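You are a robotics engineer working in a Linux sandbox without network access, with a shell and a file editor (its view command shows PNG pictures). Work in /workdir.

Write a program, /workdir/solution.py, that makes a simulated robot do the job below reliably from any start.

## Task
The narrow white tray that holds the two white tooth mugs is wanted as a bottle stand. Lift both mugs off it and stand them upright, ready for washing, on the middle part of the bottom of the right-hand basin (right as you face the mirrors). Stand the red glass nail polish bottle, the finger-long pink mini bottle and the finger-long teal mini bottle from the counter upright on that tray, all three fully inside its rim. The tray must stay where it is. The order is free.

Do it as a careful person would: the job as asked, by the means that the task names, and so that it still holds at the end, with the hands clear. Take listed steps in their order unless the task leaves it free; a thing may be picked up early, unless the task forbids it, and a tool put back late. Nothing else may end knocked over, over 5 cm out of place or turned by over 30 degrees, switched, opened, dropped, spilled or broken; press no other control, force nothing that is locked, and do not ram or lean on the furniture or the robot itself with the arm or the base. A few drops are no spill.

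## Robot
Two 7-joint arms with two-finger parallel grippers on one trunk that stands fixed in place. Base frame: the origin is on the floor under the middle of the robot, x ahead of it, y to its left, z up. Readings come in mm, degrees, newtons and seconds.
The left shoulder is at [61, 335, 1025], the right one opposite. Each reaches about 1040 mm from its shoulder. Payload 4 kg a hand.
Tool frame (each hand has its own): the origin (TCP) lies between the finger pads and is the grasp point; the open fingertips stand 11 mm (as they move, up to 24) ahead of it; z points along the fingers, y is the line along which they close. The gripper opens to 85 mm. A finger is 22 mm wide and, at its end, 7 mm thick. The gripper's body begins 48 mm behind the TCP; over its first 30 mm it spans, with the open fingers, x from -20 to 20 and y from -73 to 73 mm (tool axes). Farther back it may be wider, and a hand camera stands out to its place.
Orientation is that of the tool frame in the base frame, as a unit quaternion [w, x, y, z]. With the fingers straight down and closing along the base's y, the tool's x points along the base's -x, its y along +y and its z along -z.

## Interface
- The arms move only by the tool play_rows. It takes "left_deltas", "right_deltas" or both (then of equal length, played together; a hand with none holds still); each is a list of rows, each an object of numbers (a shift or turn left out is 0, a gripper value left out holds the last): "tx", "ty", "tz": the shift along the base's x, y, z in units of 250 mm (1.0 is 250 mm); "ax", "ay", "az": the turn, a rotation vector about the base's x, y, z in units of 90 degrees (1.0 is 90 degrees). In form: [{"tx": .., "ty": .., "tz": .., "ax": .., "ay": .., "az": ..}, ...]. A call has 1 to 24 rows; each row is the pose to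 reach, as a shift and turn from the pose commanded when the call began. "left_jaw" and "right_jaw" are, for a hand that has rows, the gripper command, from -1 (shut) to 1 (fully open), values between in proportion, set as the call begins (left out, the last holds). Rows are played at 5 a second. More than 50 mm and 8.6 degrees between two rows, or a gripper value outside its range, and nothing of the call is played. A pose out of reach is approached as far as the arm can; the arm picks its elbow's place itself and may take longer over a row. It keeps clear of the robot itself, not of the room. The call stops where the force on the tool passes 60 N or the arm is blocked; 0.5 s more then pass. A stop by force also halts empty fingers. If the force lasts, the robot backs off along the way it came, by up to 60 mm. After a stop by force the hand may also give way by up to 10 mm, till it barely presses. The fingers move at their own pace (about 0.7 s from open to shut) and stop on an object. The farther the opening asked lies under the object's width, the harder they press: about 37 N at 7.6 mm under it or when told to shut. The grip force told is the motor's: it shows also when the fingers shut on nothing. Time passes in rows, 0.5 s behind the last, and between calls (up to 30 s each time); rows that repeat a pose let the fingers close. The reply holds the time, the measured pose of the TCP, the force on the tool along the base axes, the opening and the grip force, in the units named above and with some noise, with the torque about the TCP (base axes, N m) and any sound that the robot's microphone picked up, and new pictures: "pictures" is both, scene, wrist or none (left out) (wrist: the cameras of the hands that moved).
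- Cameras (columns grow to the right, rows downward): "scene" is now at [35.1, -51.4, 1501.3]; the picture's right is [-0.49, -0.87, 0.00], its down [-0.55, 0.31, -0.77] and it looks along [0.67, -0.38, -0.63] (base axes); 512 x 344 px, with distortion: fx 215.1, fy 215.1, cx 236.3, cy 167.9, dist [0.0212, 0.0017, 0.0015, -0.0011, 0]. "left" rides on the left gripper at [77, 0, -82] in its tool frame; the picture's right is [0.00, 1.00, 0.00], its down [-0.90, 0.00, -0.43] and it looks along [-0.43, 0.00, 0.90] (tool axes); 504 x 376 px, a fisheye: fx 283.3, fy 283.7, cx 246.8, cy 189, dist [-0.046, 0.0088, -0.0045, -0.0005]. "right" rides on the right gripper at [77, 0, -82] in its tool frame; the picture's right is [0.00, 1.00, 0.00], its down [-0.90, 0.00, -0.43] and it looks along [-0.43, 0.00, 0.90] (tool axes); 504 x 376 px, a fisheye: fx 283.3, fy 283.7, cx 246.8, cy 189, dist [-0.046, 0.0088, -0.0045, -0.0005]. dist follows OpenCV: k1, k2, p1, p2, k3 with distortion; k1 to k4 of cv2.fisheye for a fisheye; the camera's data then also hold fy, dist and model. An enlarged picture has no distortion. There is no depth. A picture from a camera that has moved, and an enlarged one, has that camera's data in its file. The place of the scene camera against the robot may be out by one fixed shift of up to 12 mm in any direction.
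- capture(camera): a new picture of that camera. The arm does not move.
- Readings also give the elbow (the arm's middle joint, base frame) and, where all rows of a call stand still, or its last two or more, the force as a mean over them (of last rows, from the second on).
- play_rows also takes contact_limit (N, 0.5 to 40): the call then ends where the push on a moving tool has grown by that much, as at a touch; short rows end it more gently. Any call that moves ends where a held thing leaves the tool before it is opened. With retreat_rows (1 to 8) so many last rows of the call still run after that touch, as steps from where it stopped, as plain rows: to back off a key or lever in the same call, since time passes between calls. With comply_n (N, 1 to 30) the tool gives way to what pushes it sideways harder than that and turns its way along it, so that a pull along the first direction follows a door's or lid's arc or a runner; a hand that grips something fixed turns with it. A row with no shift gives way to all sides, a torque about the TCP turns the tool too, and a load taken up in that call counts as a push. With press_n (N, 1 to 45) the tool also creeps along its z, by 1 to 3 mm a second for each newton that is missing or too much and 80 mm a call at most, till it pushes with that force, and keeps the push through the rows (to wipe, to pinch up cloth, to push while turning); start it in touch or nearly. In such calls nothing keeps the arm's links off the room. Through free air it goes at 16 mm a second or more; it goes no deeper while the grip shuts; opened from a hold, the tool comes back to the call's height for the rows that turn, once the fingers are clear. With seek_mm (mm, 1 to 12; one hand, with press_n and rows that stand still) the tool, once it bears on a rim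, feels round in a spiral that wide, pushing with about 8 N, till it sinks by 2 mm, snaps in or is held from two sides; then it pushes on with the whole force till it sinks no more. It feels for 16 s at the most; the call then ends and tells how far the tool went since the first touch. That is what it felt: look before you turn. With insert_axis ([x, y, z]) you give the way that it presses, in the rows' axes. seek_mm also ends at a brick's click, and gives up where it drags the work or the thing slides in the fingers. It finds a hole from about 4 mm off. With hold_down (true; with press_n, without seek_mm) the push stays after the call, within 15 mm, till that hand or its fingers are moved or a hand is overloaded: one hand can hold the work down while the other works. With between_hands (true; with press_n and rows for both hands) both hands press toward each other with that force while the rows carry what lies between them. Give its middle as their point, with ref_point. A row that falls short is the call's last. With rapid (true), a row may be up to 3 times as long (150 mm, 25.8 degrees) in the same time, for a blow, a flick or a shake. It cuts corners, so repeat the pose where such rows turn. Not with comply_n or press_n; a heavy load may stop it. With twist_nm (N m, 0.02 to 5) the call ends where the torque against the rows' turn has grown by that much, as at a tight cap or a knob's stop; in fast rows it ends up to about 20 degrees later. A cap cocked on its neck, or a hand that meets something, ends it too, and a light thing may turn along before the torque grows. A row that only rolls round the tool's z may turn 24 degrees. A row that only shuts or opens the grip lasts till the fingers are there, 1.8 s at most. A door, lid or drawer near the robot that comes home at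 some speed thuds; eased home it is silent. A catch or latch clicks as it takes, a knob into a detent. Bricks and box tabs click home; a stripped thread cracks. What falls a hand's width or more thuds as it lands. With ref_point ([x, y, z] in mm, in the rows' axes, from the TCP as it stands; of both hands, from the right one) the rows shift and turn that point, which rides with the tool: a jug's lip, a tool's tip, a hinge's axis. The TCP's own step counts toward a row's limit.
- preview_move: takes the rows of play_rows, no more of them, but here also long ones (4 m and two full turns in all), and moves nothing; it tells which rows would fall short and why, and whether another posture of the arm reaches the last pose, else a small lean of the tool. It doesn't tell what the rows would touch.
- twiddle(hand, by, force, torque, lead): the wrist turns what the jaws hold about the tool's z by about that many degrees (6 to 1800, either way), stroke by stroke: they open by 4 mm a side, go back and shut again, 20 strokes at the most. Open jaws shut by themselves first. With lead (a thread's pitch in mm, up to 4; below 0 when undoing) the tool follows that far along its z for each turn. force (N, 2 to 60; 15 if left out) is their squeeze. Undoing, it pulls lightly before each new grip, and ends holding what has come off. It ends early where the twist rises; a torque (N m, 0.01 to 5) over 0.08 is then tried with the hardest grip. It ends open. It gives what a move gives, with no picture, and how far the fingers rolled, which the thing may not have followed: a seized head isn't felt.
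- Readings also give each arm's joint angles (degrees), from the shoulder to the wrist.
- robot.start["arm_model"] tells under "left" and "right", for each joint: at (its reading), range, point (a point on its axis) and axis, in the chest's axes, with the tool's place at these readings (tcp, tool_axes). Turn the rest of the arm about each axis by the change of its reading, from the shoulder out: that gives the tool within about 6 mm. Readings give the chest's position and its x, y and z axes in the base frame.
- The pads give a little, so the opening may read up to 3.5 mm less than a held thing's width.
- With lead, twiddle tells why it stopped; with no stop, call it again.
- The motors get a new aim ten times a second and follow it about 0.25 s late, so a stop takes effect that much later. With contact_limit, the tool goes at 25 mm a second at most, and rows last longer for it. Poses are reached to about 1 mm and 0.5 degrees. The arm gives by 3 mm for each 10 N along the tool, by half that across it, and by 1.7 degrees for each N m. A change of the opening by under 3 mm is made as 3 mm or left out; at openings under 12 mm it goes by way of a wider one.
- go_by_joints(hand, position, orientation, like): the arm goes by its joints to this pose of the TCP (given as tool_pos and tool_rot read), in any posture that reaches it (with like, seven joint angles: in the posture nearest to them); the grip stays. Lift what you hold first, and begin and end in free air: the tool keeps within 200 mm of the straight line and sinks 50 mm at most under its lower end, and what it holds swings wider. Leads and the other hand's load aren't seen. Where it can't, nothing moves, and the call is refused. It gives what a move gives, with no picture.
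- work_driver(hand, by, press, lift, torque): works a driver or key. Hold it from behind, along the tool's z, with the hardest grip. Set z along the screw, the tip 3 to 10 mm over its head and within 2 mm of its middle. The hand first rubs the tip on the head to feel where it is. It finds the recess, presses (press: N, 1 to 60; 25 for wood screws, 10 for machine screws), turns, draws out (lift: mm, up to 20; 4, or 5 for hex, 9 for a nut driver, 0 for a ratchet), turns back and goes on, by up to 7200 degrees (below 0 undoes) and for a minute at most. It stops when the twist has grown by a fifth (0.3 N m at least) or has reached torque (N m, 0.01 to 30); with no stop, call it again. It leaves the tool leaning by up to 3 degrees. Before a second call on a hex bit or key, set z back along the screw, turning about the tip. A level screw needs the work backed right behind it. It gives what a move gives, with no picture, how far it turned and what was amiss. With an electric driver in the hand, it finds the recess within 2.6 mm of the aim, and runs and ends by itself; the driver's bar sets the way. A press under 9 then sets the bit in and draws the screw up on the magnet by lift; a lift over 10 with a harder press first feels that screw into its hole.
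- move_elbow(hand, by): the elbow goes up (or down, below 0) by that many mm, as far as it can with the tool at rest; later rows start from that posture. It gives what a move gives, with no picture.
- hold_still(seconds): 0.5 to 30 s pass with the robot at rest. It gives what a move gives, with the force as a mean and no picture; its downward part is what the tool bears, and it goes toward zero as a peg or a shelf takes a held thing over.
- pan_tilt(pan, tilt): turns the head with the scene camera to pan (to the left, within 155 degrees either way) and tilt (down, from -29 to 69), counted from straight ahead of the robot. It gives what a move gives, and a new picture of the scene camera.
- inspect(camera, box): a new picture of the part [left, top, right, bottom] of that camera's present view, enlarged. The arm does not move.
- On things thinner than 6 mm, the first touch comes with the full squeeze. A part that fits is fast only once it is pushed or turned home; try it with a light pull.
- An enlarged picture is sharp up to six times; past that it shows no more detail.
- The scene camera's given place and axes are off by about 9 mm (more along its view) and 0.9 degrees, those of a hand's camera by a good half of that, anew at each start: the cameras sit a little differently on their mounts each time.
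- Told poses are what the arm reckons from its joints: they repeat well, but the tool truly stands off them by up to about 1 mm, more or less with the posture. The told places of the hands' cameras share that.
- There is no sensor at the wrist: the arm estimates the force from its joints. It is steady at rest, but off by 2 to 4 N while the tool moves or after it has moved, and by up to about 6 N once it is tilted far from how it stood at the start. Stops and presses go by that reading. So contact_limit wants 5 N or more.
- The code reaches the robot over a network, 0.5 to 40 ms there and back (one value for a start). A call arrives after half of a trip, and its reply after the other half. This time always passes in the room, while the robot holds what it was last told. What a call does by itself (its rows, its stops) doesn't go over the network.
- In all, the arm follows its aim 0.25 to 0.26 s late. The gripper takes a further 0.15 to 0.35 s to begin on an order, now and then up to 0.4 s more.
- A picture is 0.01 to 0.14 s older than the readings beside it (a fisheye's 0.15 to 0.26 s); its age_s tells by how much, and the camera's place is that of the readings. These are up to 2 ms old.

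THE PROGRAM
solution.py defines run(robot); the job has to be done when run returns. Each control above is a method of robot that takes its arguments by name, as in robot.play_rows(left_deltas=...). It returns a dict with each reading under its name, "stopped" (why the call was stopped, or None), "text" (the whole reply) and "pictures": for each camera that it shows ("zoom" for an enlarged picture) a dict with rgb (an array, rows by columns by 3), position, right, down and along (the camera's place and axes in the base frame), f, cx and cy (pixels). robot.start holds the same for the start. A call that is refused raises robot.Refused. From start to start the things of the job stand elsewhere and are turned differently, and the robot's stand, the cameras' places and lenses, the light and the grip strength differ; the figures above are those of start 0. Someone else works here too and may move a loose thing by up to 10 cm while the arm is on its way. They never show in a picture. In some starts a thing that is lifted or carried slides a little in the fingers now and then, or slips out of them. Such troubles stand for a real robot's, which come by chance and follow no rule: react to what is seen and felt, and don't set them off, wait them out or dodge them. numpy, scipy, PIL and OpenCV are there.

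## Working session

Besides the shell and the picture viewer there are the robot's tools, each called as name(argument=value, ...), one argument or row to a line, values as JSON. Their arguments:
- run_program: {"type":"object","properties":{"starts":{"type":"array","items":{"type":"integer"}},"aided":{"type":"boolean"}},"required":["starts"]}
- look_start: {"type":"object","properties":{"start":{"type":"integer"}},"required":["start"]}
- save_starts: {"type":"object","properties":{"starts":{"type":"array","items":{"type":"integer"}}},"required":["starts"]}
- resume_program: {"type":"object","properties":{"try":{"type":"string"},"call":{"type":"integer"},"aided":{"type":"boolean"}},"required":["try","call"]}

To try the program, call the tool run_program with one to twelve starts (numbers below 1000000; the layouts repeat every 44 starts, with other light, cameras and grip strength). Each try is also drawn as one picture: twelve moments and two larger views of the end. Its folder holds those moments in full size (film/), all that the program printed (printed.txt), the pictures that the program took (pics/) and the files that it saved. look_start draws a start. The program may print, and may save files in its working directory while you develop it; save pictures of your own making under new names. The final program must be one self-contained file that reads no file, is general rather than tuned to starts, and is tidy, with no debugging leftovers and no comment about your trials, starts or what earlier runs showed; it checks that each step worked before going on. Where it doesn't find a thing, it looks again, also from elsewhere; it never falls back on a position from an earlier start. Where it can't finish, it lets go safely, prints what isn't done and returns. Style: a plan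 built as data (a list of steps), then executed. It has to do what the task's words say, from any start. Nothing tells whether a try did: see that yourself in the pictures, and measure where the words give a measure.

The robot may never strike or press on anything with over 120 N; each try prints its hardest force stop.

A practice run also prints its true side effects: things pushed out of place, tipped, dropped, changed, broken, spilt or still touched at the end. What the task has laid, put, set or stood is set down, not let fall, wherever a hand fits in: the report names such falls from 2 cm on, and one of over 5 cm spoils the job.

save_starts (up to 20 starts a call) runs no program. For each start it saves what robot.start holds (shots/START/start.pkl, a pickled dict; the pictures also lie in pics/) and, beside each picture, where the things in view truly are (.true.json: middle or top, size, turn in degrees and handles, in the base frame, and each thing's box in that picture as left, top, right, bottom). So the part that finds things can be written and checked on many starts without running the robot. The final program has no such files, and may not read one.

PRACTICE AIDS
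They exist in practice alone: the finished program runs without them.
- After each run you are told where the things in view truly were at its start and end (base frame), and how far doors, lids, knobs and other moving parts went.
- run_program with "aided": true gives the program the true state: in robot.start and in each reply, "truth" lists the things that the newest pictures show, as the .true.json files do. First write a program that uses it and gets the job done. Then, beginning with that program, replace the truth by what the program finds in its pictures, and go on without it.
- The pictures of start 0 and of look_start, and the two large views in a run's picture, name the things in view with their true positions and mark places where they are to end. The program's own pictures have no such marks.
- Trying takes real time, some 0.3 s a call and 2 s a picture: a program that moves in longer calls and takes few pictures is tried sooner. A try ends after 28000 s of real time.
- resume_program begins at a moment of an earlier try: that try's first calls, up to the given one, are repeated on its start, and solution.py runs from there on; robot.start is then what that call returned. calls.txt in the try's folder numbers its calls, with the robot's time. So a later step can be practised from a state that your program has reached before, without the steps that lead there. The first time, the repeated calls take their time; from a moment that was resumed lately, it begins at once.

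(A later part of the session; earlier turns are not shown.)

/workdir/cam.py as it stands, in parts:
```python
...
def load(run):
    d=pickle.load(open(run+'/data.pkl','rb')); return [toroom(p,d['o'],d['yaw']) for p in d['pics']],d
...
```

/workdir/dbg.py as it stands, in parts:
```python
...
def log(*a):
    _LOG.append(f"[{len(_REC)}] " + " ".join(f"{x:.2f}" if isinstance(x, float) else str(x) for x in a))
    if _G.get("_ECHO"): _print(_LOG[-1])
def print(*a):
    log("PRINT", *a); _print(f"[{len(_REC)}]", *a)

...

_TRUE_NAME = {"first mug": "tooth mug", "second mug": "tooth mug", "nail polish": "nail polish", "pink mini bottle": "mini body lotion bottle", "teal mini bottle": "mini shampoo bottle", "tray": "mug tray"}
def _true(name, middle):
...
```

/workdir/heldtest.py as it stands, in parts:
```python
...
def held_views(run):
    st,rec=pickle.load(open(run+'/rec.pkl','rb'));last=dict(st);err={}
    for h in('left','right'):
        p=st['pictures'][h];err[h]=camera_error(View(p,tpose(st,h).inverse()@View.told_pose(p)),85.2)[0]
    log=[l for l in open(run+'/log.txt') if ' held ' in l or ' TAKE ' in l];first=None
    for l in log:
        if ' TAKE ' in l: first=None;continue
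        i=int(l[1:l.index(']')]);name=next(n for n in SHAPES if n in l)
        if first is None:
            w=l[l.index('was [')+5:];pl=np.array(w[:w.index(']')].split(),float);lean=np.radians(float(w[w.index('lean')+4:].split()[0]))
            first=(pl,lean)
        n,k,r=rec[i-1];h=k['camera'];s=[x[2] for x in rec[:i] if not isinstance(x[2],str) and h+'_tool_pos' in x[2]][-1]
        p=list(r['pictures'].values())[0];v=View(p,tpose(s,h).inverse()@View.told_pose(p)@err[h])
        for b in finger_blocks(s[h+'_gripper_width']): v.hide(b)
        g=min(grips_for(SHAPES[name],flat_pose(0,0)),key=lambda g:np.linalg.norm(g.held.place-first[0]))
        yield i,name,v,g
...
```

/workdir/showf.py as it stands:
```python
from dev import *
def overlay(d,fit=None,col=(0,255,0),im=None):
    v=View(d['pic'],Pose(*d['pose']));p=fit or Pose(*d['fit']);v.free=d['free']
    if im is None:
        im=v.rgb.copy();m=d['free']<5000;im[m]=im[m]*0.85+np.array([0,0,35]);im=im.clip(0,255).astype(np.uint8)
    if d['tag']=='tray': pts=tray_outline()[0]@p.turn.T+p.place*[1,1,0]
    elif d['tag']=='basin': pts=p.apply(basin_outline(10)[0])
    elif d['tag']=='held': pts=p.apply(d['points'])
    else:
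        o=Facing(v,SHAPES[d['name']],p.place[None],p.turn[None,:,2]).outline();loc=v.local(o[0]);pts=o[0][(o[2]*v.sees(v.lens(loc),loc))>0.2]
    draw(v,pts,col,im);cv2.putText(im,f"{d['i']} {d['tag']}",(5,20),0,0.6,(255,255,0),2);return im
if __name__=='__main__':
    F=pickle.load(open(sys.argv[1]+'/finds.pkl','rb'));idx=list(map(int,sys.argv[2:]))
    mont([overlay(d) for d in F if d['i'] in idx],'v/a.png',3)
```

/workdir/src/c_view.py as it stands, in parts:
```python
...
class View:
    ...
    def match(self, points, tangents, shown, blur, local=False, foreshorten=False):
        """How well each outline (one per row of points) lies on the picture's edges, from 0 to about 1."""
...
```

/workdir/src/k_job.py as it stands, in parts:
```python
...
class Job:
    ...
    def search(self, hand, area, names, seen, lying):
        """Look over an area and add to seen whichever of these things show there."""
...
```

```bash
cd /workdir && cat > lg.py <<'EOF'
"""python lg.py RUN [from] [to] [regex]: the log without weak or far-off finds"""
import sys,re
lo=int(sys.argv[2]) if len(sys.argv)>2 else 0;hi=int(sys.argv[3]) if len(sys.argv)>3 else 10**6
pat=sys.argv[4] if len(sys.argv)>4 else '.'
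L=open('runs/'+sys.argv[1]+'/log.txt').read().splitlines()
for k,l in enumerate(L):
    m=re.match(r'\[(\d+)\]',l)
    if not m or not lo<=int(m[1])<=hi or not re.search(pat,l): continue
    s=re.search(r' s(\d\.\d+)',l)
    if s and float(s[1])<1 and not (k+1<len(L) and 'PRINT' in L[k+1]): continue
    if re.search(r'\] (opening [1-9]|STOPPED play_rows.*as much as)',l): continue
    l=re.sub(r' +',' ',l).replace('[ ','[').replace(' ]',']').replace(' mini bottle','').replace('first mug','mug').replace('nail polish','polish').replace('. ',' ').replace('.]',']').replace(' tilt0','')
    print(l[:200])
EOF
python lg.py 015_start1 0 400 | grep -v -E "stand (pink|teal|mug).*s(1\.[5-9]|2\.)" | head -120; python lg.py 015_start0 340 380; python - <<'EOF'
import pickle
st,rec=pickle.load(open('/workdir/runs/015_start0/rec.pkl','rb'))
for n,k,r in rec[::-1]:
    if not isinstance(r,str) and r.get('pictures'):
        print(type(r['truth']),[t for t in r['truth'] if 'tray' in t['name']]);p=list(r['pictures'].values())[0];print({k:v for k,v in p.items() if k!='rgb'});break
EOF
```

```text
[0] camera [-2.7 -3.2 -4.3] 1.11
[0] camera [-1.3 -1.6 -6.9] 1.08
[0] vanity [607.1 -99.7 0] 1.38 0.63
[4] refit [-1.1 -19.5 0] -1.50 0.56
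[4] room [606.4 -119.2 0] -0.12 TRUE at [5.5 4.2 827] yaw 180.0
[9] tray [197.6 105.4 929] -8.69 0.66 ERR [-3.8 -3.2 0] yaw -0.8
[9] tray [197.7 105.3 929] -8.35 0.63 ERR [-3.7 -3.3 0] yaw -0.5
[15] stand polish [119 -475.5 813] e0.63 c0.66 s1.56 ERR [-0.6 2.1 0]
[15] stand polish [119.4 -475.4 813] e0.58 c0.67 s1.47 ERR [-0.1 2.2 0]
[15] SURVEY 12s {'first ': [168.0, 111.0, 929.0, 0], 'second': [233.0, 101.0, 929.0, 0], 'nail p': [119.0, -476.0, 813.0, 0], 'pink m': [-1.0, -521.0, 813.0, 0], 'teal m': [26.0, -392.0, 813.0, 0]}
[15] PLAN 7s [('first ', 38.0, -116.0), ('second', -18.0, -52.0), ('nail p', 47.0, 9.0), ('pink m', 0.0, -9.0), ('teal m', -47.0, 9.0)]
[16] route left 0.8s None
[18] TAKE mug left sur0 t30o h-10 c2.7 at[167.7 110.6 981] empty[-32, 6, 56, -122, 6, 76] loaded[0, 0, 22, -122, -26, 72]
[24] stand mug [169.6 111.5 929] e0.53 c0.00 s0.50 ERR [0.3 -1 -0.5]
[24] PRINT the mug isn't where it was expected
[39] stand polish [119.5 -475.6 813] e0.60 c0.66 s1.49 ERR [-0.1 2 0]
[39] SURVEY 16s {'first ': [168.0, 110.0, 929.0, 0], 'second': [234.0, 100.0, 929.0, 0], 'nail p': [119.0, -476.0, 813.0, 0], 'pink m': [-1.0, -521.0, 813.0, 0], 'teal m': [26.0, -392.0, 813.0, 0]}
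[39] PLAN 7s [('first ', 38.0, -116.0), ('second', -18.0, -52.0), ('nail p', 47.0, 9.0), ('pink m', 0.0, -9.0), ('teal m', -47.0, 9.0)]
[40] route left 1.1s None
[40] route left 1.1s None
[40] route left 1.1s None
[42] TAKE mug left sur0 t30u h-10 c2.2 at[168.4 110.4 981] empty[-32, 6, 56, -64, 11, 113] loaded[0, 0, 60, -44, 8, 138]
[50] opening 0.00 -> 59.20 F [0.7 -1.4 -0.6] [169.5 112.5 981.3]
[52] imprint 345 TRUE shift [0.3 0.9 -0.4] tilt 0
[56] held mug n345 shift [0.2 0 0.2] swivel 0.0 q0.40 q0 0.36 w59.2 TRUE shift [-0.3 0.6 0.5] tilt 0 (est 0.3)
[60] held mug n345 shift [-0.4 0 0.4] swivel 0.0 q0.37 q0 0.35 w59.2 TRUE shift [0.5 0.5 -0.2] tilt 0 (est 0.2)
[64] held mug n345 shift [-0.4 0 0.3] swivel -0.0 q0.40 q0 0.39 w59.2 TRUE shift [0.8 0.9 0.1] tilt 0 (est 0.2)
[64] LEAVE mug [38 -116 827] left sur0 t30u h-40 c1.2 at[38 -116 879] empty[-12, 10, 63, -23, 20, 126] loaded[0, 0, 60, -34, 29, 138]
[67] glide stopped in row 12 (left h [0.2 0.4 6.2] F [-0.2 0.2 -1.3] [34 63 -33 48 43 48 155]
[74] TAKE second mug left sur4 t36o h-47 c3.5 at[212 88.3 1004.8] empty[-26, 28, 53, -116, 28, 73] loaded[0, 0, 22, -122, -26, 72]
[82] opening 0.00 -> 9.70 F [0 -1.1 0.9] [212.2 89.2 1004.6]
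[84] imprint 358 TRUE shift [-0.7 -0.6 -1.3] tilt 1
[88] held second mug n358 shift [0.4 0 -0.2] swivel 0.6 q0.54 q0 0.52 w9.7 TRUE shift [0.4 -1.1 -0.4] tilt 1 (est 0.4)
[92] held second mug n358 shift [6.2 0 1.2] swivel 9.4 q0.35 q0 0.26 w8.8 TRUE shift [1.1 -1.7 1.2] tilt 4 (est 9.2)
[95] held second mug n358 shift [6 0 1.1] swivel 9.3 q0.38 q0 0.27 w8.8 TRUE shift [1.3 -0.8 1.8] tilt 5 (est 0.1)
[99] held second mug n358 shift [7.6 0 2.3] swivel 11.9 q0.36 q0 0.28 w8.8 TRUE shift [1.5 -1.1 1.3] tilt 5 (est 2.5)
[99] LEAVE second mug [-18 -52 827] left sur4 t27o h-115 c3.5 at[-37.3 -35.4 901.4] empty[12, 26, 58, 25, 53, 116] loaded[0, 0, 22, 44, 94, 91]
[102] glide stopped in row 10 (left h [0.2 -0.2 10.5] F [0.4 -0.5 -0.1] [25 62 -30 39 3 76 82]
[107] stand mug [2.1 -50.8 827] e0.12 c0.87 s0.32 ERR [17.5 -7 0.5]
[107] PRINT the second mug isn't where it was expected
[112] stand mug [5.6 6.8 827] e0.42 c1.00 s1.17 ERR [21 50.7 0.5]
[112] stand mug [5.3 6.3 827] e0.43 c1.00 s1.18 ERR [20.7 50.1 0.5]
[120] stand polish [119.1 -475.9 813] e0.62 c0.64 s1.52 ERR [-0.4 1.6 0]
[120] SURVEY 15s {'first ': [-16.0, -43.0, 827.0, 0], 'second': [38.0, -113.0, 827.0, 0], 'nail p': [119.0, -476.0, 813.0, 0], 'pink m': [-1.0, -521.0, 813.0, 0], 'teal m': [26.0, -392.0, 813.0, 0]}
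[120] PLAN 5s [('nail p', 47.0, 9.0), ('pink m', 0.0, -9.0), ('teal m', -47.0, 9.0)]
[123] tray [203.2 108.9 929] -7.87 0.77 ERR [1.9 0.3 0] yaw 0.0
[125] TAKE polish right sur0 t38u h-90 c1.1 at[119.1 -475.9 866] empty[0, 19, 62, -90, 19, 82] loaded[0, 0, 95, -90, 0, 105]
[128] stand polish [117.7 -475.7 813] e0.69 c0.94 s1.87 ERR [-1.8 1.9 0]
[131] stand polish [119.6 -476.9 813] e0.58 c0.79 s1.57 ERR [0 0.6 0]
[133] opening 0.00 -> 25.50 F [-3.1 -1.1 3.3] [120.4 -477.5 867]
[134] PRINT the fingers did not shut on the polish
[141] stand mug [5 5.2 827] e0.42 c0.99 s1.16 ERR [20.4 49 0.5]
[147] stand polish [120.3 -474.8 813] e0.57 c0.71 s1.49 ERR [0.8 2.8 0]
[147] stand polish [120.1 -474.9 813] e0.60 c0.68 s1.51 ERR [0.6 2.7 0]
[147] SURVEY 12s {'first ': [-17.0, -46.0, 827.0, 0], 'second': [37.0, -117.0, 827.0, 0], 'nail p': [120.0, -475.0, 813.0, 0], 'pink m': [-1.0, -521.0, 813.0, 0], 'teal m': [26.0, -392.0, 813.0, 0]}
[147] PLAN 5s [('pink m', 47.0, -9.0), ('nail p', -47.0, 9.0), ('teal m', 0.0, 0.0)]
[151] tray [203.6 109.6 929] -7.84 0.70 ERR [2.3 1 0] yaw 0.0
[153] TAKE pink right sur0 t38u h-60 c0.5 at[-0.5 -521.3 868] empty[-20, 35, 51, -40, 69, 102] loaded[0, 0, 60, 0, 0, 130]
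[161] opening 0.00 -> 29.70 F [-2.2 1.2 2.2] [-1.6 -523.9 868.1]
[163] imprint 400 TRUE shift [0.4 -0.7 -0.2] tilt 0
[167] held pink n400 shift [-0.1 0 0.2] swivel 0.0 q0.59 q0 0.58 w29.7 TRUE shift [0.3 -0.3 -0.5] tilt 0 (est 0.3)
[171] held pink n400 shift [-0.1 0 -0] swivel -0.1 q0.41 q0 0.40 w29.7 TRUE shift [0.9 -0.8 -0.6] tilt 0 (est 0.1)
[175] held pink n400 shift [0.4 0 0] swivel 0.0 q0.47 q0 0.41 w29.7 TRUE shift [1.5 -0.7 -0.3] tilt 0 (est 0.3)
[175] LEAVE pink [248.9 94.3 929] right sur0 t38u h2 c2.4 at[248.9 94.3 984] empty[-40, -2, 51, -80, -3, 102] loaded[0, 0, 22, -122, 26, 72]
[178] glide stopped in row 12 (right [0.2 -0.7 7.2] F [-0.5 -0.9 1] [14 66 -59 33 77 66 136]
[187] tray [202.8 107 929] -8.49 0.66 ERR [1.4 -1.6 0] yaw -0.6
[189] TAKE polish right sur0 t30o h-80 c0.5 at[120.1 -474.9 866] empty[-6, 32, 56, -11, 64, 113] loaded[0, 0, 22, -19, 107, 85]
[192] stand polish [121.2 -478 813] e0.54 c0.78 s1.49 ERR [1.6 -0.4 0]
[195] stand polish [120.1 -478.8 813] e0.41 c0.71 s1.24 ERR [0.6 -1.3 0]
[197] opening 0.00 -> 26.80 F [-1.9 -0.1 0.9] [119.7 -479.2 865.8]
[198] PRINT the fingers did not shut on the polish
[208] stand mug [8 9 827] e0.46 c1.00 s1.27 ERR [23.4 52.8 0.5]
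[208] stand mug [7.7 8.3 827] e0.44 c1.00 s1.22 ERR [23 52.1 0.5]
[214] stand polish [119.9 -478.9 813] e0.52 c0.78 s1.46 ERR [1.3 -1.3 0]
[218] tray [203.7 109.7 929] -7.89 0.70 ERR [2.3 1.1 0] yaw -0.0
[218] SURVEY 18s {'pink m': [249.0, 95.0, 929.0, 0], 'first ': [-15.0, -42.0, 827.0, 0], 'second': [39.0, -112.0, 827.0, 0], 'nail p': [120.0, -479.0, 813.0, 0], 'teal m': [25.0, -396.0, 813.0, 0]}
[218] PLAN 3s [('nail p', -47.0, 9.0), ('teal m', 0.0, 0.0)]
[221] tray [203.5 109.4 929] -7.89 0.69 ERR [2.2 0.8 0] yaw -0.0
[223] TAKE polish right sur0 t30o h50 c0.6 at[119.9 -478.9 866] empty[-36, -43, 33, -72, -86, 65] loaded[0, 0, 22, -70, -83, 85]
[226] stand polish [119.6 -476.2 813] e0.62 c0.59 s1.48 ERR [1.1 1.4 0]
[229] stand polish [120.5 -475.6 813] e0.55 c0.76 s1.50 ERR [1.9 2 0]
[231] opening 0.00 -> 26.00 F [0.1 -0.7 4.9] [120.7 -475.3 867.4]
[232] PRINT the fingers did not shut on the polish
[242] stand mug [5.5 4.6 827] e0.43 c1.00 s1.19 ERR [20.9 48.5 0.5]
[242] stand mug [5.2 3.7 827] e0.43 c1.00 s1.19 ERR [20.6 47.5 0.5]
[248] stand polish [117.4 -475.6 813] e0.64 c0.66 s1.56 ERR [-0.1 2 0]
[252] tray [204 109.4 929] -7.97 0.69 ERR [2.7 0.8 0] yaw -0.1
[252] SURVEY 24s {'pink m': [249.0, 95.0, 929.0, 0], 'first ': [-17.0, -46.0, 827.0, 0], 'second': [37.0, -116.0, 827.0, 0], 'nail p': [117.0, -476.0, 813.0, 0], 'teal m': [26.0, -392.0, 813.0, 0]}
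[252] PLAN 3s [('nail p', -47.0, 9.0), ('teal m', 0.0, 0.0)]
[255] tray [203.7 109.5 929] -7.91 0.69 ERR [2.4 0.9 0] yaw -0.0
[257] TAKE polish right sur0 t30o h10 c0.4 at[117.4 -475.6 866] empty[-32, -6, 56, -64, -11, 113] loaded[0, 0, 60, 0, 0, 130]
[260] stand polish [119.8 -476.5 813] e0.51 c0.67 s1.37 ERR [2.2 1.1 0]
[265] glide it was held back by 3 mm [-0.4 0.1 3.3] F [-2.7 -2.5 2.2] [-51 58 -46 70 30 39 21]
[266] opening 0.00 -> 15.60 F [-0.1 -2.4 5.9] [120 -482.5 873.1]
[268] imprint 334 TRUE shift [-4.1 -0 5.8] tilt 2
[270] glide it was held back by 4 mm [-1.6 1.9 -7.1] F [-0.6 -0.8 1.8] [-51 54 -48 66 27 46 23]
[273] held polish n334 shift [-0.6 0 0.1] swivel -0.1 q0.40 q0 0.31 w15.6 TRUE shift [-3.6 0.4 5.7] tilt 2 (est 0.2)
[277] held polish n334 shift [-1.5 0 -1] swivel -0.7 q0.20 q0 0.14 w15.6 TRUE shift [-5.1 1 6.3] tilt 2 (est 0.8)
[281] held polish n334 shift [-2.8 0 1.1] swivel -1.9 q0.23 q0 0.15 w15.6 TRUE shift [-5.1 0.1 6.5] tilt 2 (est 1.6)
[281] LEAVE polish [158.4 124.9 929] right sur0 t30o h42 c1.5 at[158.4 124.9 982] empty[-42, -38, 33, -132, -38, 53] loaded[0, 0, 22, -122, 26, 72]
[284] glide stopped in row 9 (right h [0.1 0.3 15.2] F [1.6 -2.9 1.7] [8 55 -40 46 29 57 7]
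[284] PRINT the polish met something 8 mm above its place
[289] held polish n334 shift [-2.8 0 0.8] swivel -2.8 q0.21 q0 0.14 w15.6 TRUE shift [-5 0.3 6.6] tilt 2 (est 3.4)
[292] held polish n334 shift [-1.3 0 -0] swivel -1.8 q0.29 q0 0.25 w15.6 TRUE shift [-4.7 0.4 6.6] tilt 2 (est 1.9)
[296] held polish n334 shift [-1.1 0 -0.3] swivel -1.8 q0.28 q0 0.25 w15.6 TRUE shift [-4.8 -0.1 6.2] tilt 2 (est 1.6)
[296] LEAVE polish [-10 65 827] right sur0 t30o h-60 c0.7 at[-10 65 880] empty[-16, 28, 56, -32, 56, 113] loaded[0, 0, 60, 0, 0, 130]
[299] glide stopped in row 10 (right [0.4 -0.3 14.4] F [-1.6 -1.3 1] [30 54 -26 62 50 83 -122]
[304] stand polish [-9.1 65.4 827] e0.56 c0.63 s1.42 ERR [1.5 -0.8 1]
[312] stand polish [-9.7 68 827] e0.60 c0.53 s1.40 ERR [0.8 1.9 1]
[323] tray [203.6 109.6 929] -7.87 0.69 ERR [2.3 1 0] yaw 0.0
[323] SURVEY 22s {'pink m': [248.0, 95.0, 929.0, 0], 'first ': [-14.0, -42.0, 827.0, 0], 'second': [40.0, -112.0, 827.0, 0], 'nail p': [-10.0, 68.0, 827.0, 0], 'teal m': [25.0, -396.0, 813.0, 0]}
[323] PLAN 3s [('nail p', -47.0, 9.0), ('teal m', 0.0, 0.0)]
[326] tray [203.8 109.7 929] -7.86 0.70 ERR [2.5 1.2 0] yaw 0.0
[329] TAKE polish left sur0 t30o h-100 c0.5 at[-9.7 68 880] empty[6, 32, 56, 11, 64, 113] loaded[0, 0, 60, 8, 44, 138]
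[332] stand polish [-13 63.8 827] e0.45 c0.68 s1.27 ERR [-2.4 -2.3 1]
[337] TAKE polish left sur0 t30o h-80 c0.4 at[1.5 69.7 880] empty[-6, 32, 56, -11, 64, 113] loaded[0, 0, 60, -8, 44, 138]
[340] stand polish [-12.8 63.5 827] e0.47 c0.62 s1.27 ERR [-2.2 -2.7 1]
[341] TAKE polish left sur0 t30o h-110 c0.5 at[-12.8 63.5 880] empty[11, 31, 56, 22, 61, 113] loaded[0, 0, 60, 15, 42, 138]
[344] stand polish [-13.3 64.4 827] e0.54 c0.74 s1.47 ERR [-2.7 -1.8 1]
[347] stand polish [2.4 67.8 827] e0.25 c0.61 s0.90 ERR [13 1.7 1]
[341] stand teal [200.9 107.9 929] e0.64 c0.96 s1.81 ERR [3.9 1.9 0]
[341] stand pink [247.2 112.6 929] e0.47 c0.40 s1.09 ERR [5.2 2.5 0]
[341] tray [199.4 100.1 929] 28.23 0.61 ERR [0.4 3 0] yaw 0.2
[341] SURVEY 47s {'teal m': [201.0, 108.0, 929.0, 0], 'first ': [-18.0, -53.0, 827.0, 0], 'second': [36.0, -120.0, 827.0, 0], 'nail p': [131.0, -369.0, 813.0, 0], 'pink m': [247.0, 113.0, 929.0, 0]}
[341] PLAN 0s [('nail p', -47.0, -9.0)]
[344] stand teal [201 108 929] e0.63 c0.96 s1.79 ERR [4 2 0]
[344] stand pink [247.6 112.8 929] e0.47 c0.40 s1.07 ERR [5.6 2.8 0]
[344] tray [202.4 101.7 929] 27.71 0.59 ERR [3.3 4.6 0] yaw -0.3
[344] route right 0.5s None
[344] route right 0.6s None
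[346] TAKE polish right sur0 t30u h30 c1.5 at[130.9 -369.2 866] empty[-28, -16, 56, -56, -32, 113] loaded[0, 0, 60, -39, -22, 138]
[349] stand polish [131.1 -369.7 813] e0.55 c0.82 s1.55 ERR [2.1 1.2 0]
[352] stand polish [130.8 -370.1 813] e0.55 c0.81 s1.55 ERR [1.8 0.8 0]
[354] opening 0.00 -> 14.00 F [2.1 1.2 2.6] [131.5 -369.5 868.1]
[356] imprint 354 TRUE shift [10.6 -0 -3.7] tilt 1
[360] held polish n354 shift [0.5 0 0.5] swivel -0.3 q0.21 q0 0.18 w13.6 TRUE shift [11.7 0.4 -4.1] tilt 0 (est 0.3)
[364] held polish n354 shift [6.8 0 5.4] swivel -0.7 q0.15 q0 0.03 w13.2 TRUE shift [15.6 0.1 5] tilt 0 (est 0.7)
[368] held polish n354 shift [5.6 0 9.7] swivel 1.3 q0.17 q0 0.04 w13.2 TRUE shift [15.8 -0.6 5] tilt 0 (est 1.3)
[368] LEAVE polish [164.9 71.9 929] right sur0 t30u h-12 c5.7 at[164.9 71.9 982] empty[-32, 7, 56, -64, 14, 113] loaded[0, 0, 22, -61, 13, 130]
[371] glide stopped in row 8 (right h [-0.2 -0.1 18.9] F [0.6 -0.2 -0.5] [14 67 -64 25 -100 -81 -49]
[371] PRINT the polish met something 12 mm above its place
[376] held polish n354 shift [6.9 0 5.8] swivel -0.6 q0.16 q0 0.03 w13.2 TRUE shift [15.5 -0.5 4.9] tilt 0 (est 0.7)
[379] held polish n354 shift [7.2 0 6.3] swivel -0.2 q0.16 q0 0.03 w13.2 TRUE shift [15.1 -0.9 3.9] tilt 0 (est 0.2)
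<class 'list'> [{'name': 'mug tray', 'centre': [865.0, -66.0, 931.0], 'size': [78.0, 150.0, 12.0], 'yaw': 118.0, 'tilt': 0, 'foot_top_z': [925.0, 937.0]}, {'name': 'mug tray', 'top': [865.0, -66.0, 929.0], 'size': [72.0, 144.0], 'yaw': 118.0}]
{'position': array([ 690.7,  -60.7, 1157.3]), 'right': array([-1.5e-03, -1.0e+00,  1.0e-04]), 'down': array([-0.8869,  0.0013, -0.4619]), 'along': array([ 4.619e-01, -8.000e-04, -8.869e-01]), 'f': 533.5, 'cx': 202.0, 'cy': 384.0, 'age_s': 0.196}
```

```bash
cd /workdir && export OMP_NUM_THREADS=1 OPENBLAS_NUM_THREADS=1; (python replay.py runs/015_start0 & python replay.py runs/015_start1; wait); python showf.py runs/015_start0 127 130 196 199 247 250
```

```text
150 finds
255 finds
```

```bash
cd /workdir && wc -l src/*.py dbg.py && cat src/a_head.py src/b_model.py src/c_view.py
```

```text
    96 src/a_head.py
    66 src/b_model.py
   201 src/c_view.py
   211 src/d_find.py
   201 src/e_space.py
   177 src/f_joints.py
   229 src/g_visit.py
   127 src/h_plan.py
   233 src/i_hand.py
   125 src/j_watch.py
   311 src/k_job.py
   100 dbg.py
  2077 total
"""Move two tooth mugs from their tray into the basin and stand three small bottles on the tray.

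Lengths are in mm and angles in degrees. Once the right-hand basin has been found, all work is done
in its frame: the origin lies on the floor under the middle of its bottom, u points to the wall,
v to the left and z up.
"""
import copy
import functools
import heapq
import itertools
from dataclasses import dataclass, field, replace

import cv2
import numpy as np
from scipy.ndimage import map_coordinates
from scipy.spatial import cKDTree
from scipy.spatial.transform import Rotation

UP = np.array([0.0, 0.0, 1.0])


# ---------------------------------------------------------------- geometry

def unit(vectors):
    vectors = np.asarray(vectors, float)
    return vectors / np.maximum(np.linalg.norm(vectors, axis=-1, keepdims=True), 1e-9)


def about_z(degrees):
    a = np.radians(np.asarray(degrees, float))
    c, s, o = np.cos(a), np.sin(a), np.zeros_like(a)
    return np.stack([c, -s, o, s, c, o, o, o, o + 1], -1).reshape(a.shape + (3, 3))


def about_y(degrees):
    a = np.radians(np.asarray(degrees, float))
    c, s, o = np.cos(a), np.sin(a), np.zeros_like(a)
    return np.stack([c, o, s, o, o + 1, o, -s, o, c], -1).reshape(a.shape + (3, 3))


def from_vector(degrees):
    return Rotation.from_rotvec(degrees, degrees=True).as_matrix()


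def to_vector(matrix):
    return Rotation.from_matrix(matrix).as_rotvec(degrees=True)


def wrap(degrees, period=360.0):
    return (degrees + period / 2) % period - period / 2


def ramp(values, zero, one):
    return np.clip((values - zero) / (one - zero), 0, 1).astype(np.float32)


def grid(*axes):
    return np.stack(np.meshgrid(*axes, indexing="ij"), -1).reshape(-1, len(axes)).astype(float)


@dataclass
class Pose:
    """A place and an orientation; the columns of turn are the frame's axes."""
    place: np.ndarray
    turn: np.ndarray

    def __matmul__(self, other):
        return Pose(self.place + self.turn @ other.place, self.turn @ other.turn)

    def inverse(self):
        return Pose(-self.turn.T @ self.place, self.turn.T)

    def apply(self, points):
        return np.asarray(points, float) @ self.turn.T + self.place

    def shifted(self, by):
        return Pose(self.place + by, self.turn)

    def toward(self, other, part):
        swing = to_vector(other.turn @ self.turn.T)
        return Pose(self.place + (other.place - self.place) * part, from_vector(swing * part) @ self.turn)

    def gap(self, other):
        """Distance and angle to another pose."""
        return np.linalg.norm(other.place - self.place), np.linalg.norm(to_vector(other.turn @ self.turn.T))


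def flat_pose(u, v, yaw=0.0, z=0.0):
    return Pose(np.array([u, v, z], float), about_z(yaw))


def tool_turn(heading, tilt, roll=0.0):
    """Fingers leaning by tilt from straight down toward heading; with no roll the camera is underneath."""
    return about_z(heading) @ about_y(-tilt) @ np.diag([-1.0, 1.0, -1.0]) @ about_z(roll)


# ---------------------------------------------------------------- the furniture, in the basin's frame

COUNTER_Z, BOTTOM_Z, LEDGE_Z, TRAY_FLOOR_Z, TRAY_RIM_Z = 813.0, 827.0, 925.0, 929.0, 937.0
COUNTER_FRONT_U, WALL_U = -97.0, 288.0
BASIN_FRONT_U, BASIN_BACK_U, BASIN_HALF_V, LEDGE_FRONT_U = -112.0, 278.0, 290.0, 135.0
OTHER_BASIN_V = 690.0
PLUG = np.array([38.0, 0.0, 845.0])
TAP = np.array([195.0, -5.0, LEDGE_Z])
MIRROR_U, MIRROR_RADIUS, MIRROR_ROUND_Z, MIRROR_VS = 175.0, 216.0, 1416.0, (-65.0, 525.0)
TRAY_HALF_LENGTH, TRAY_HALF_WIDTH, TRAY_CORNER, TRAY_WALL = 75.0, 39.0, 30.0, 3.0


# ---------------------------------------------------------------- the things

@dataclass(frozen=True)
class Shape:
    """A thing that is round about its axis; heights count from its foot."""
    height: float
    solids: tuple          # (low, high, radius): cylinders that enclose it
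    flanks: tuple          # (low, high, radius there, radius there): straight sides
    rings: tuple           # (height, radius, the way it faces, weight): circular edges
    sections: tuple        # (height, radius): discs within it that hide what lies beyond
    bands: tuple           # (colour, low, high, radius, weight), the telling colour first
    colour_weight: float
    grip_height: float
    grip_width: float
    play: float            # how much wider than that the fingers stand when they come or go
    bore: float = -np.inf  # the radius of its hollow

    @property
    def radius(self):
        return self.solids[0][2]

    @property
    def lying_height(self):
        return min(self.radius, 28.3) if self.flanks[0][0] < 20 else 14.0


def mini_bottle(colour, label):
    return Shape(92.0, ((0, 74, 15.3), (74, 92, 12.0)), ((3, 63, 15.0, 15.0), (78, 91, 12.0, 11.7)),
                 ((1, 14.6, "down", 1), (17, 15.2, "out", 1), (56, 15.2, "out", 1), (76, 12.0, "out", 0.6),
                  (91.7, 11.3, "up", 1.5)),
                 ((1, 14.5), (64, 14.5), (91, 11.3)),
                 ((colour, 3, 14, 15, 2), (colour, 58, 65, 15, 2), (label, 22, 52, 15, 1), ("pale", 79, 89, 12, 1)),
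                 1.0, 55.0, 30.0, 15.0)


MUG = Shape(75.0, ((0, 75, 30.0),), ((12, 73, 26.9, 29.7),),
            ((74.3, 29.7, "up", 1), (74.6, 27.2, "up", 1), (1, 25.8, "down", 0.4), (5, 24.2, "inside", 0.7)),
            ((1, 25.5), (74.5, 29.5)),
            (("pale", 25, 65, 28, 1),), 0.3, 52.0, 58.0, 18.0, 27.0)
POLISH = Shape(70.0, ((0, 36, 18.0), (36, 70, 7.5)), ((41, 68, 7.3, 6.1),),
               ((69.3, 5.6, "up", 1), (36.5, 7.4, "out", 1)),
               ((69, 5.6),),
               (("red", 5, 26, 14, 2), ("dark", 42, 66, 6.5, 1.5)), 1.0, 53.0, 14.0, 18.0)
SHAPES = {
    "first mug": MUG,
    "second mug": MUG,
    "nail polish": POLISH,
    "pink mini bottle": mini_bottle("pink", "pale"),
    "teal mini bottle": mini_bottle("teal", "dark"),
}
MUGS = [name for name, shape in SHAPES.items() if shape is MUG]
BOTTLES = [name for name in SHAPES if name not in MUGS]


# ---------------------------------------------------------------- pictures

class View:
    """A picture with its camera's pose (axes: right, down, along) in some frame."""

    def __init__(self, picture, pose):
        self.picture, self.pose = picture, pose
        self.rgb = np.asarray(picture["rgb"], np.float32)
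        self.focal = np.array([picture["f"], picture.get("fy", picture["f"])], np.float32)
        self.centre = np.array([picture["cx"], picture["cy"]], np.float32)
        self.size = np.array(self.rgb.shape[1::-1])
        self.free = np.full(self.rgb.shape[:2], 1e4, np.float32)      # how far each pixel sees before something known
        self.colours, self.spread_edges = {}, {}

    @staticmethod
    def told_pose(picture):
        left, _, right = np.linalg.svd(np.array([picture[k] for k in ("right", "down", "along")], float).T)
        return Pose(np.array(picture["position"], float), left @ right)

    def lens(self, local):
        """Pixels of points given in the camera's own axes."""
        x, y, z = local[..., 0], local[..., 1], local[..., 2]
        k = [float(c) for c in self.picture.get("dist", ())]
        if self.picture.get("model") == "fisheye":
            radius = np.hypot(x, y) + 1e-6
            angle = np.minimum(np.arctan2(radius, z), 1.3)
            square = angle * angle
            scale = angle * (1 + square * (k[0] + square * (k[1] + square * (k[2] + square * k[3])))) / radius
            a, b = x * scale, y * scale
        else:
            z = np.maximum(z, 1e-2)
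            a, b = np.clip(x / z, -4, 4), np.clip(y / z, -4, 4)
            if k:
                square = np.minimum(a * a + b * b, 3.0)
                scale = 1 + square * (k[0] + square * (k[1] + square * k[4]))
                a, b = (a * scale + 2 * k[2] * a * b + k[3] * (square + 2 * a * a),
                        b * scale + k[2] * (square + 2 * b * b) + 2 * k[3] * a * b)
        return np.stack([a, b], -1) * self.focal + self.centre

    def local(self, points):
        return (np.asarray(points, np.float32) - self.pose.place.astype(np.float32)) @ self.pose.turn.astype(np.float32)

    def project(self, points):
        return self.lens(self.local(points))

    def pixels_per_mm(self, point):
        return self.focal[0] / np.linalg.norm(point - self.pose.place)

    @staticmethod
    def sample(image, pixels, order=cv2.INTER_LINEAR):
        flat = pixels.reshape(-1, 2).astype(np.float32)
        count = len(flat)
        flat = np.concatenate([flat, np.zeros((-count % 1024, 2), np.float32)]).reshape(-1, 1024, 2)
        values = cv2.remap(image, flat, None, order)
        return values.reshape((-1,) + image.shape[2:])[:count].reshape(pixels.shape[:-1] + image.shape[2:])

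    def hide(self, points, depth=None):
        """Note that the hull of these points covers what lies behind it."""
        local = self.local(points)
        local = local[local[:, 2] > 10]
        if len(local):
            cover = np.full_like(self.free, 1e4)
            hull = cv2.convexHull(np.round(self.lens(local)).astype(np.int32))
            cv2.fillConvexPoly(cover, hull, float(local[:, 2].mean() if depth is None else depth))
            self.free = np.minimum(self.free, cv2.erode(cover, np.ones((3, 3))))

    def sees(self, pixels, local):
        return ramp(self.sample(self.free, pixels, order=cv2.INTER_NEAREST) - local[..., 2], -2, 2)

    def thin_edges(self):
        """The picture's edges as double-angle direction vectors; a clear edge has length 1."""
        smooth = cv2.GaussianBlur(np.sqrt(self.rgb + 4), (0, 0), 1.0)
        gx, gy = (cv2.Sobel(smooth, cv2.CV_32F, *order, scale=1 / 8) for order in ((1, 0), (0, 1)))
        xx, yy, xy = (gx * gx).mean(2), (gy * gy).mean(2), (gx * gy).mean(2)
        direction = np.dstack([xx - yy, 2 * xy])
        strength = np.sqrt(np.linalg.norm(direction, axis=2))
        angle = np.arctan2(direction[..., 1], direction[..., 0]) / 2
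        step = np.dstack([np.cos(angle), np.sin(angle)])
        here = grid(np.arange(self.size[1]), np.arange(self.size[0]))[:, ::-1].reshape(step.shape)
        ridge = (strength >= self.sample(strength, here + step)) & (strength > self.sample(strength, here - step))
        noise = 3 * np.percentile(strength, 30) + 0.004
        weight = ridge * strength ** 2 / (strength ** 2 + noise ** 2)
        return (unit(direction) * weight[..., None]).astype(np.float32)

    def edges(self, blur):
        """The same, spread over so many pixels."""
        blur = round(max(float(blur), 0.8), 1)
        if blur not in self.spread_edges:
            self.spread_edges[blur] = cv2.GaussianBlur(self.thin_edges, (0, 0), blur) * (2.3 * blur)
        return self.spread_edges[blur]

    def match(self, points, tangents, shown, blur, local=False, foreshorten=False):
        """How well each outline (one per row of points) lies on the picture's edges, from 0 to about 1."""
        if not local:
            points, tangents = self.local(points), np.float32(tangents) @ np.float32(self.pose.turn)
        pixels = self.lens(points)
        along = self.lens(points + tangents) - pixels
        dx, dy = along[..., 0], along[..., 1]
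        square = dx * dx + dy * dy + 1e-9
        found = self.sample(self.edges(blur), pixels)
        agree = (found[..., 0] * (dy * dy - dx * dx) - found[..., 1] * 2 * dx * dy) / square
        if foreshorten:
            shown = shown * np.minimum(1.3 * np.sqrt(square) * points[..., 2] / self.focal[0], 1)
        shown = np.broadcast_to(shown, agree.shape)
        seen = shown * self.sees(pixels, points)
        return (np.clip(agree, -0.3, 1.25) * seen).sum(-1) / (0.75 * seen.sum(-1) + 0.2 * shown.sum(-1) + 0.03 * agree.shape[-1])


def in_chunks(score, guesses, *args):
    return np.concatenate([score(guesses[i:i + 1500], *args) for i in range(0, len(guesses), 1500)])


def peaks(guesses, scores, apart, count):
    """The best guesses that lie at least apart (a value per column) from each other."""
    scores, best = scores.copy(), []
    while len(best) < count and np.isfinite(scores.max()):
        best.append(guesses[scores.argmax()])
        scores[(np.abs(guesses - best[-1]) < apart).all(1)] = -np.inf
    return best


def polish_guess(score, guess, spread, blurs, samples=160):
    """Climb to the nearest peak of score(guesses, blur) while the edges get sharper."""
    random = np.random.default_rng(0)
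    guess, cover = np.array(guess, float), np.diag(np.square(np.asarray(spread, float)))
    for blur in np.repeat(blurs, 3):
        tries = random.multivariate_normal(guess, cover, samples, method="eigh")
        tries[0] = guess
        elite = tries[np.argsort(-score(tries, blur))[:samples // 10]]
        cover = 0.2 * cover + (elite - guess).T @ (elite - guess) / len(elite)
        guess = elite.mean(0)
    return guess, float(score(guess[None], blurs[-1])[0])


# ---------------------------------------------------------------- outlines

def line(start, end, count):
    points = np.linspace(start, end, count)
    return points, np.tile(unit(points[-1] - points[0]), (count, 1))


def rounded_box(half_u, half_v, radius, z, step):
    """Points and tangents round a level rectangle with round corners."""
    pieces = []
    for quarter in range(4):
        a, b = (half_u, half_v) if quarter % 2 == 0 else (half_v, half_u)
        angles = np.radians(np.arange(0.5, count := max(2, round(1.57 * radius / step))) * 90 / count)
        ring = np.stack([np.cos(angles), np.sin(angles), 0 * angles], 1)
        arc = (ring * radius + [a - radius, b - radius, z], np.cross(UP, ring))
        side = line([a, radius - b, z], [a, b - radius, z], max(2, round(2 * (b - radius) / step)))
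        pieces += [(p @ about_z(90 * quarter).T, t @ about_z(90 * quarter).T) for p, t in (side, arc)]
    return joined(pieces)


def joined(pieces):
    return tuple(np.concatenate(part) for part in zip(*pieces))


def laid_out(points, guesses, shift=True):
    """Model points under each guess of (u, v, yaw)."""
    turned = points @ np.swapaxes(about_z(guesses[:, 2]), 1, 2)
    return turned + guesses[:, None, :3] * [1, 1, 0] if shift else turned


def finger_outline(width):
    """The edges of both open pads that the hand's own camera sees against the background."""
    pieces = []
    for side in (-1, 1):
        inner, outer = side * width / 2, side * (width / 2 + 6.6)
        pieces += [line([-11, inner, -24], [-11, inner, 6], 16),
                   line([-7, inner, 11.4], [7, inner, 11.4], 12),
                   line([10.25, inner + side, 9.7], [10.25, outer - side, 9.7], 10),
                   line([11, outer, 0], [11, outer, 7], 6)]
    return joined(pieces)


def camera_error(view, width):
    """How a hand camera truly sits, against its told pose, from where its fingers show (view: tool frame)."""
    points, tangents = finger_outline(width)
    points, tangents = view.local(points), tangents @ view.pose.turn
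    behind = points + np.cross(tangents, unit(points)) * 1.5
    ahead = 2 * points - behind
    usual = np.array([4.0, 4.0, 8.0, 1.0])
    grey = cv2.GaussianBlur(view.rgb.mean(2), (0, 0), 1.0)

    def score(errors, blur):
        turns = about_z(errors[:, 3])
        moved = [(p - errors[:, None, :3]) @ turns for p in (points, behind, ahead)]
        one, other = (view.sample(grey, view.lens(p)) for p in moved[1:])
        contrast = np.minimum(np.abs(one - other) / (one + other + 1), 0.4).mean(1)
        return (view.match(moved[0], tangents @ turns, 1.0, blur, local=True) + contrast
                - 0.002 * np.square(errors / usual).sum(1))

    steps = np.arange(-12, 12.1, 1.0)
    guesses = grid(steps, steps, np.arange(-21, 21.1, 1.5), [0])
    guess = guesses[in_chunks(score, guesses, 2.0).argmax()]
    error, quality = polish_guess(score, guess, [1, 1, 1.5, 0.6], (2.0, 1.4, 1.0, 1.0), 300)
    return Pose(error[:3], about_z(error[3])), quality
```

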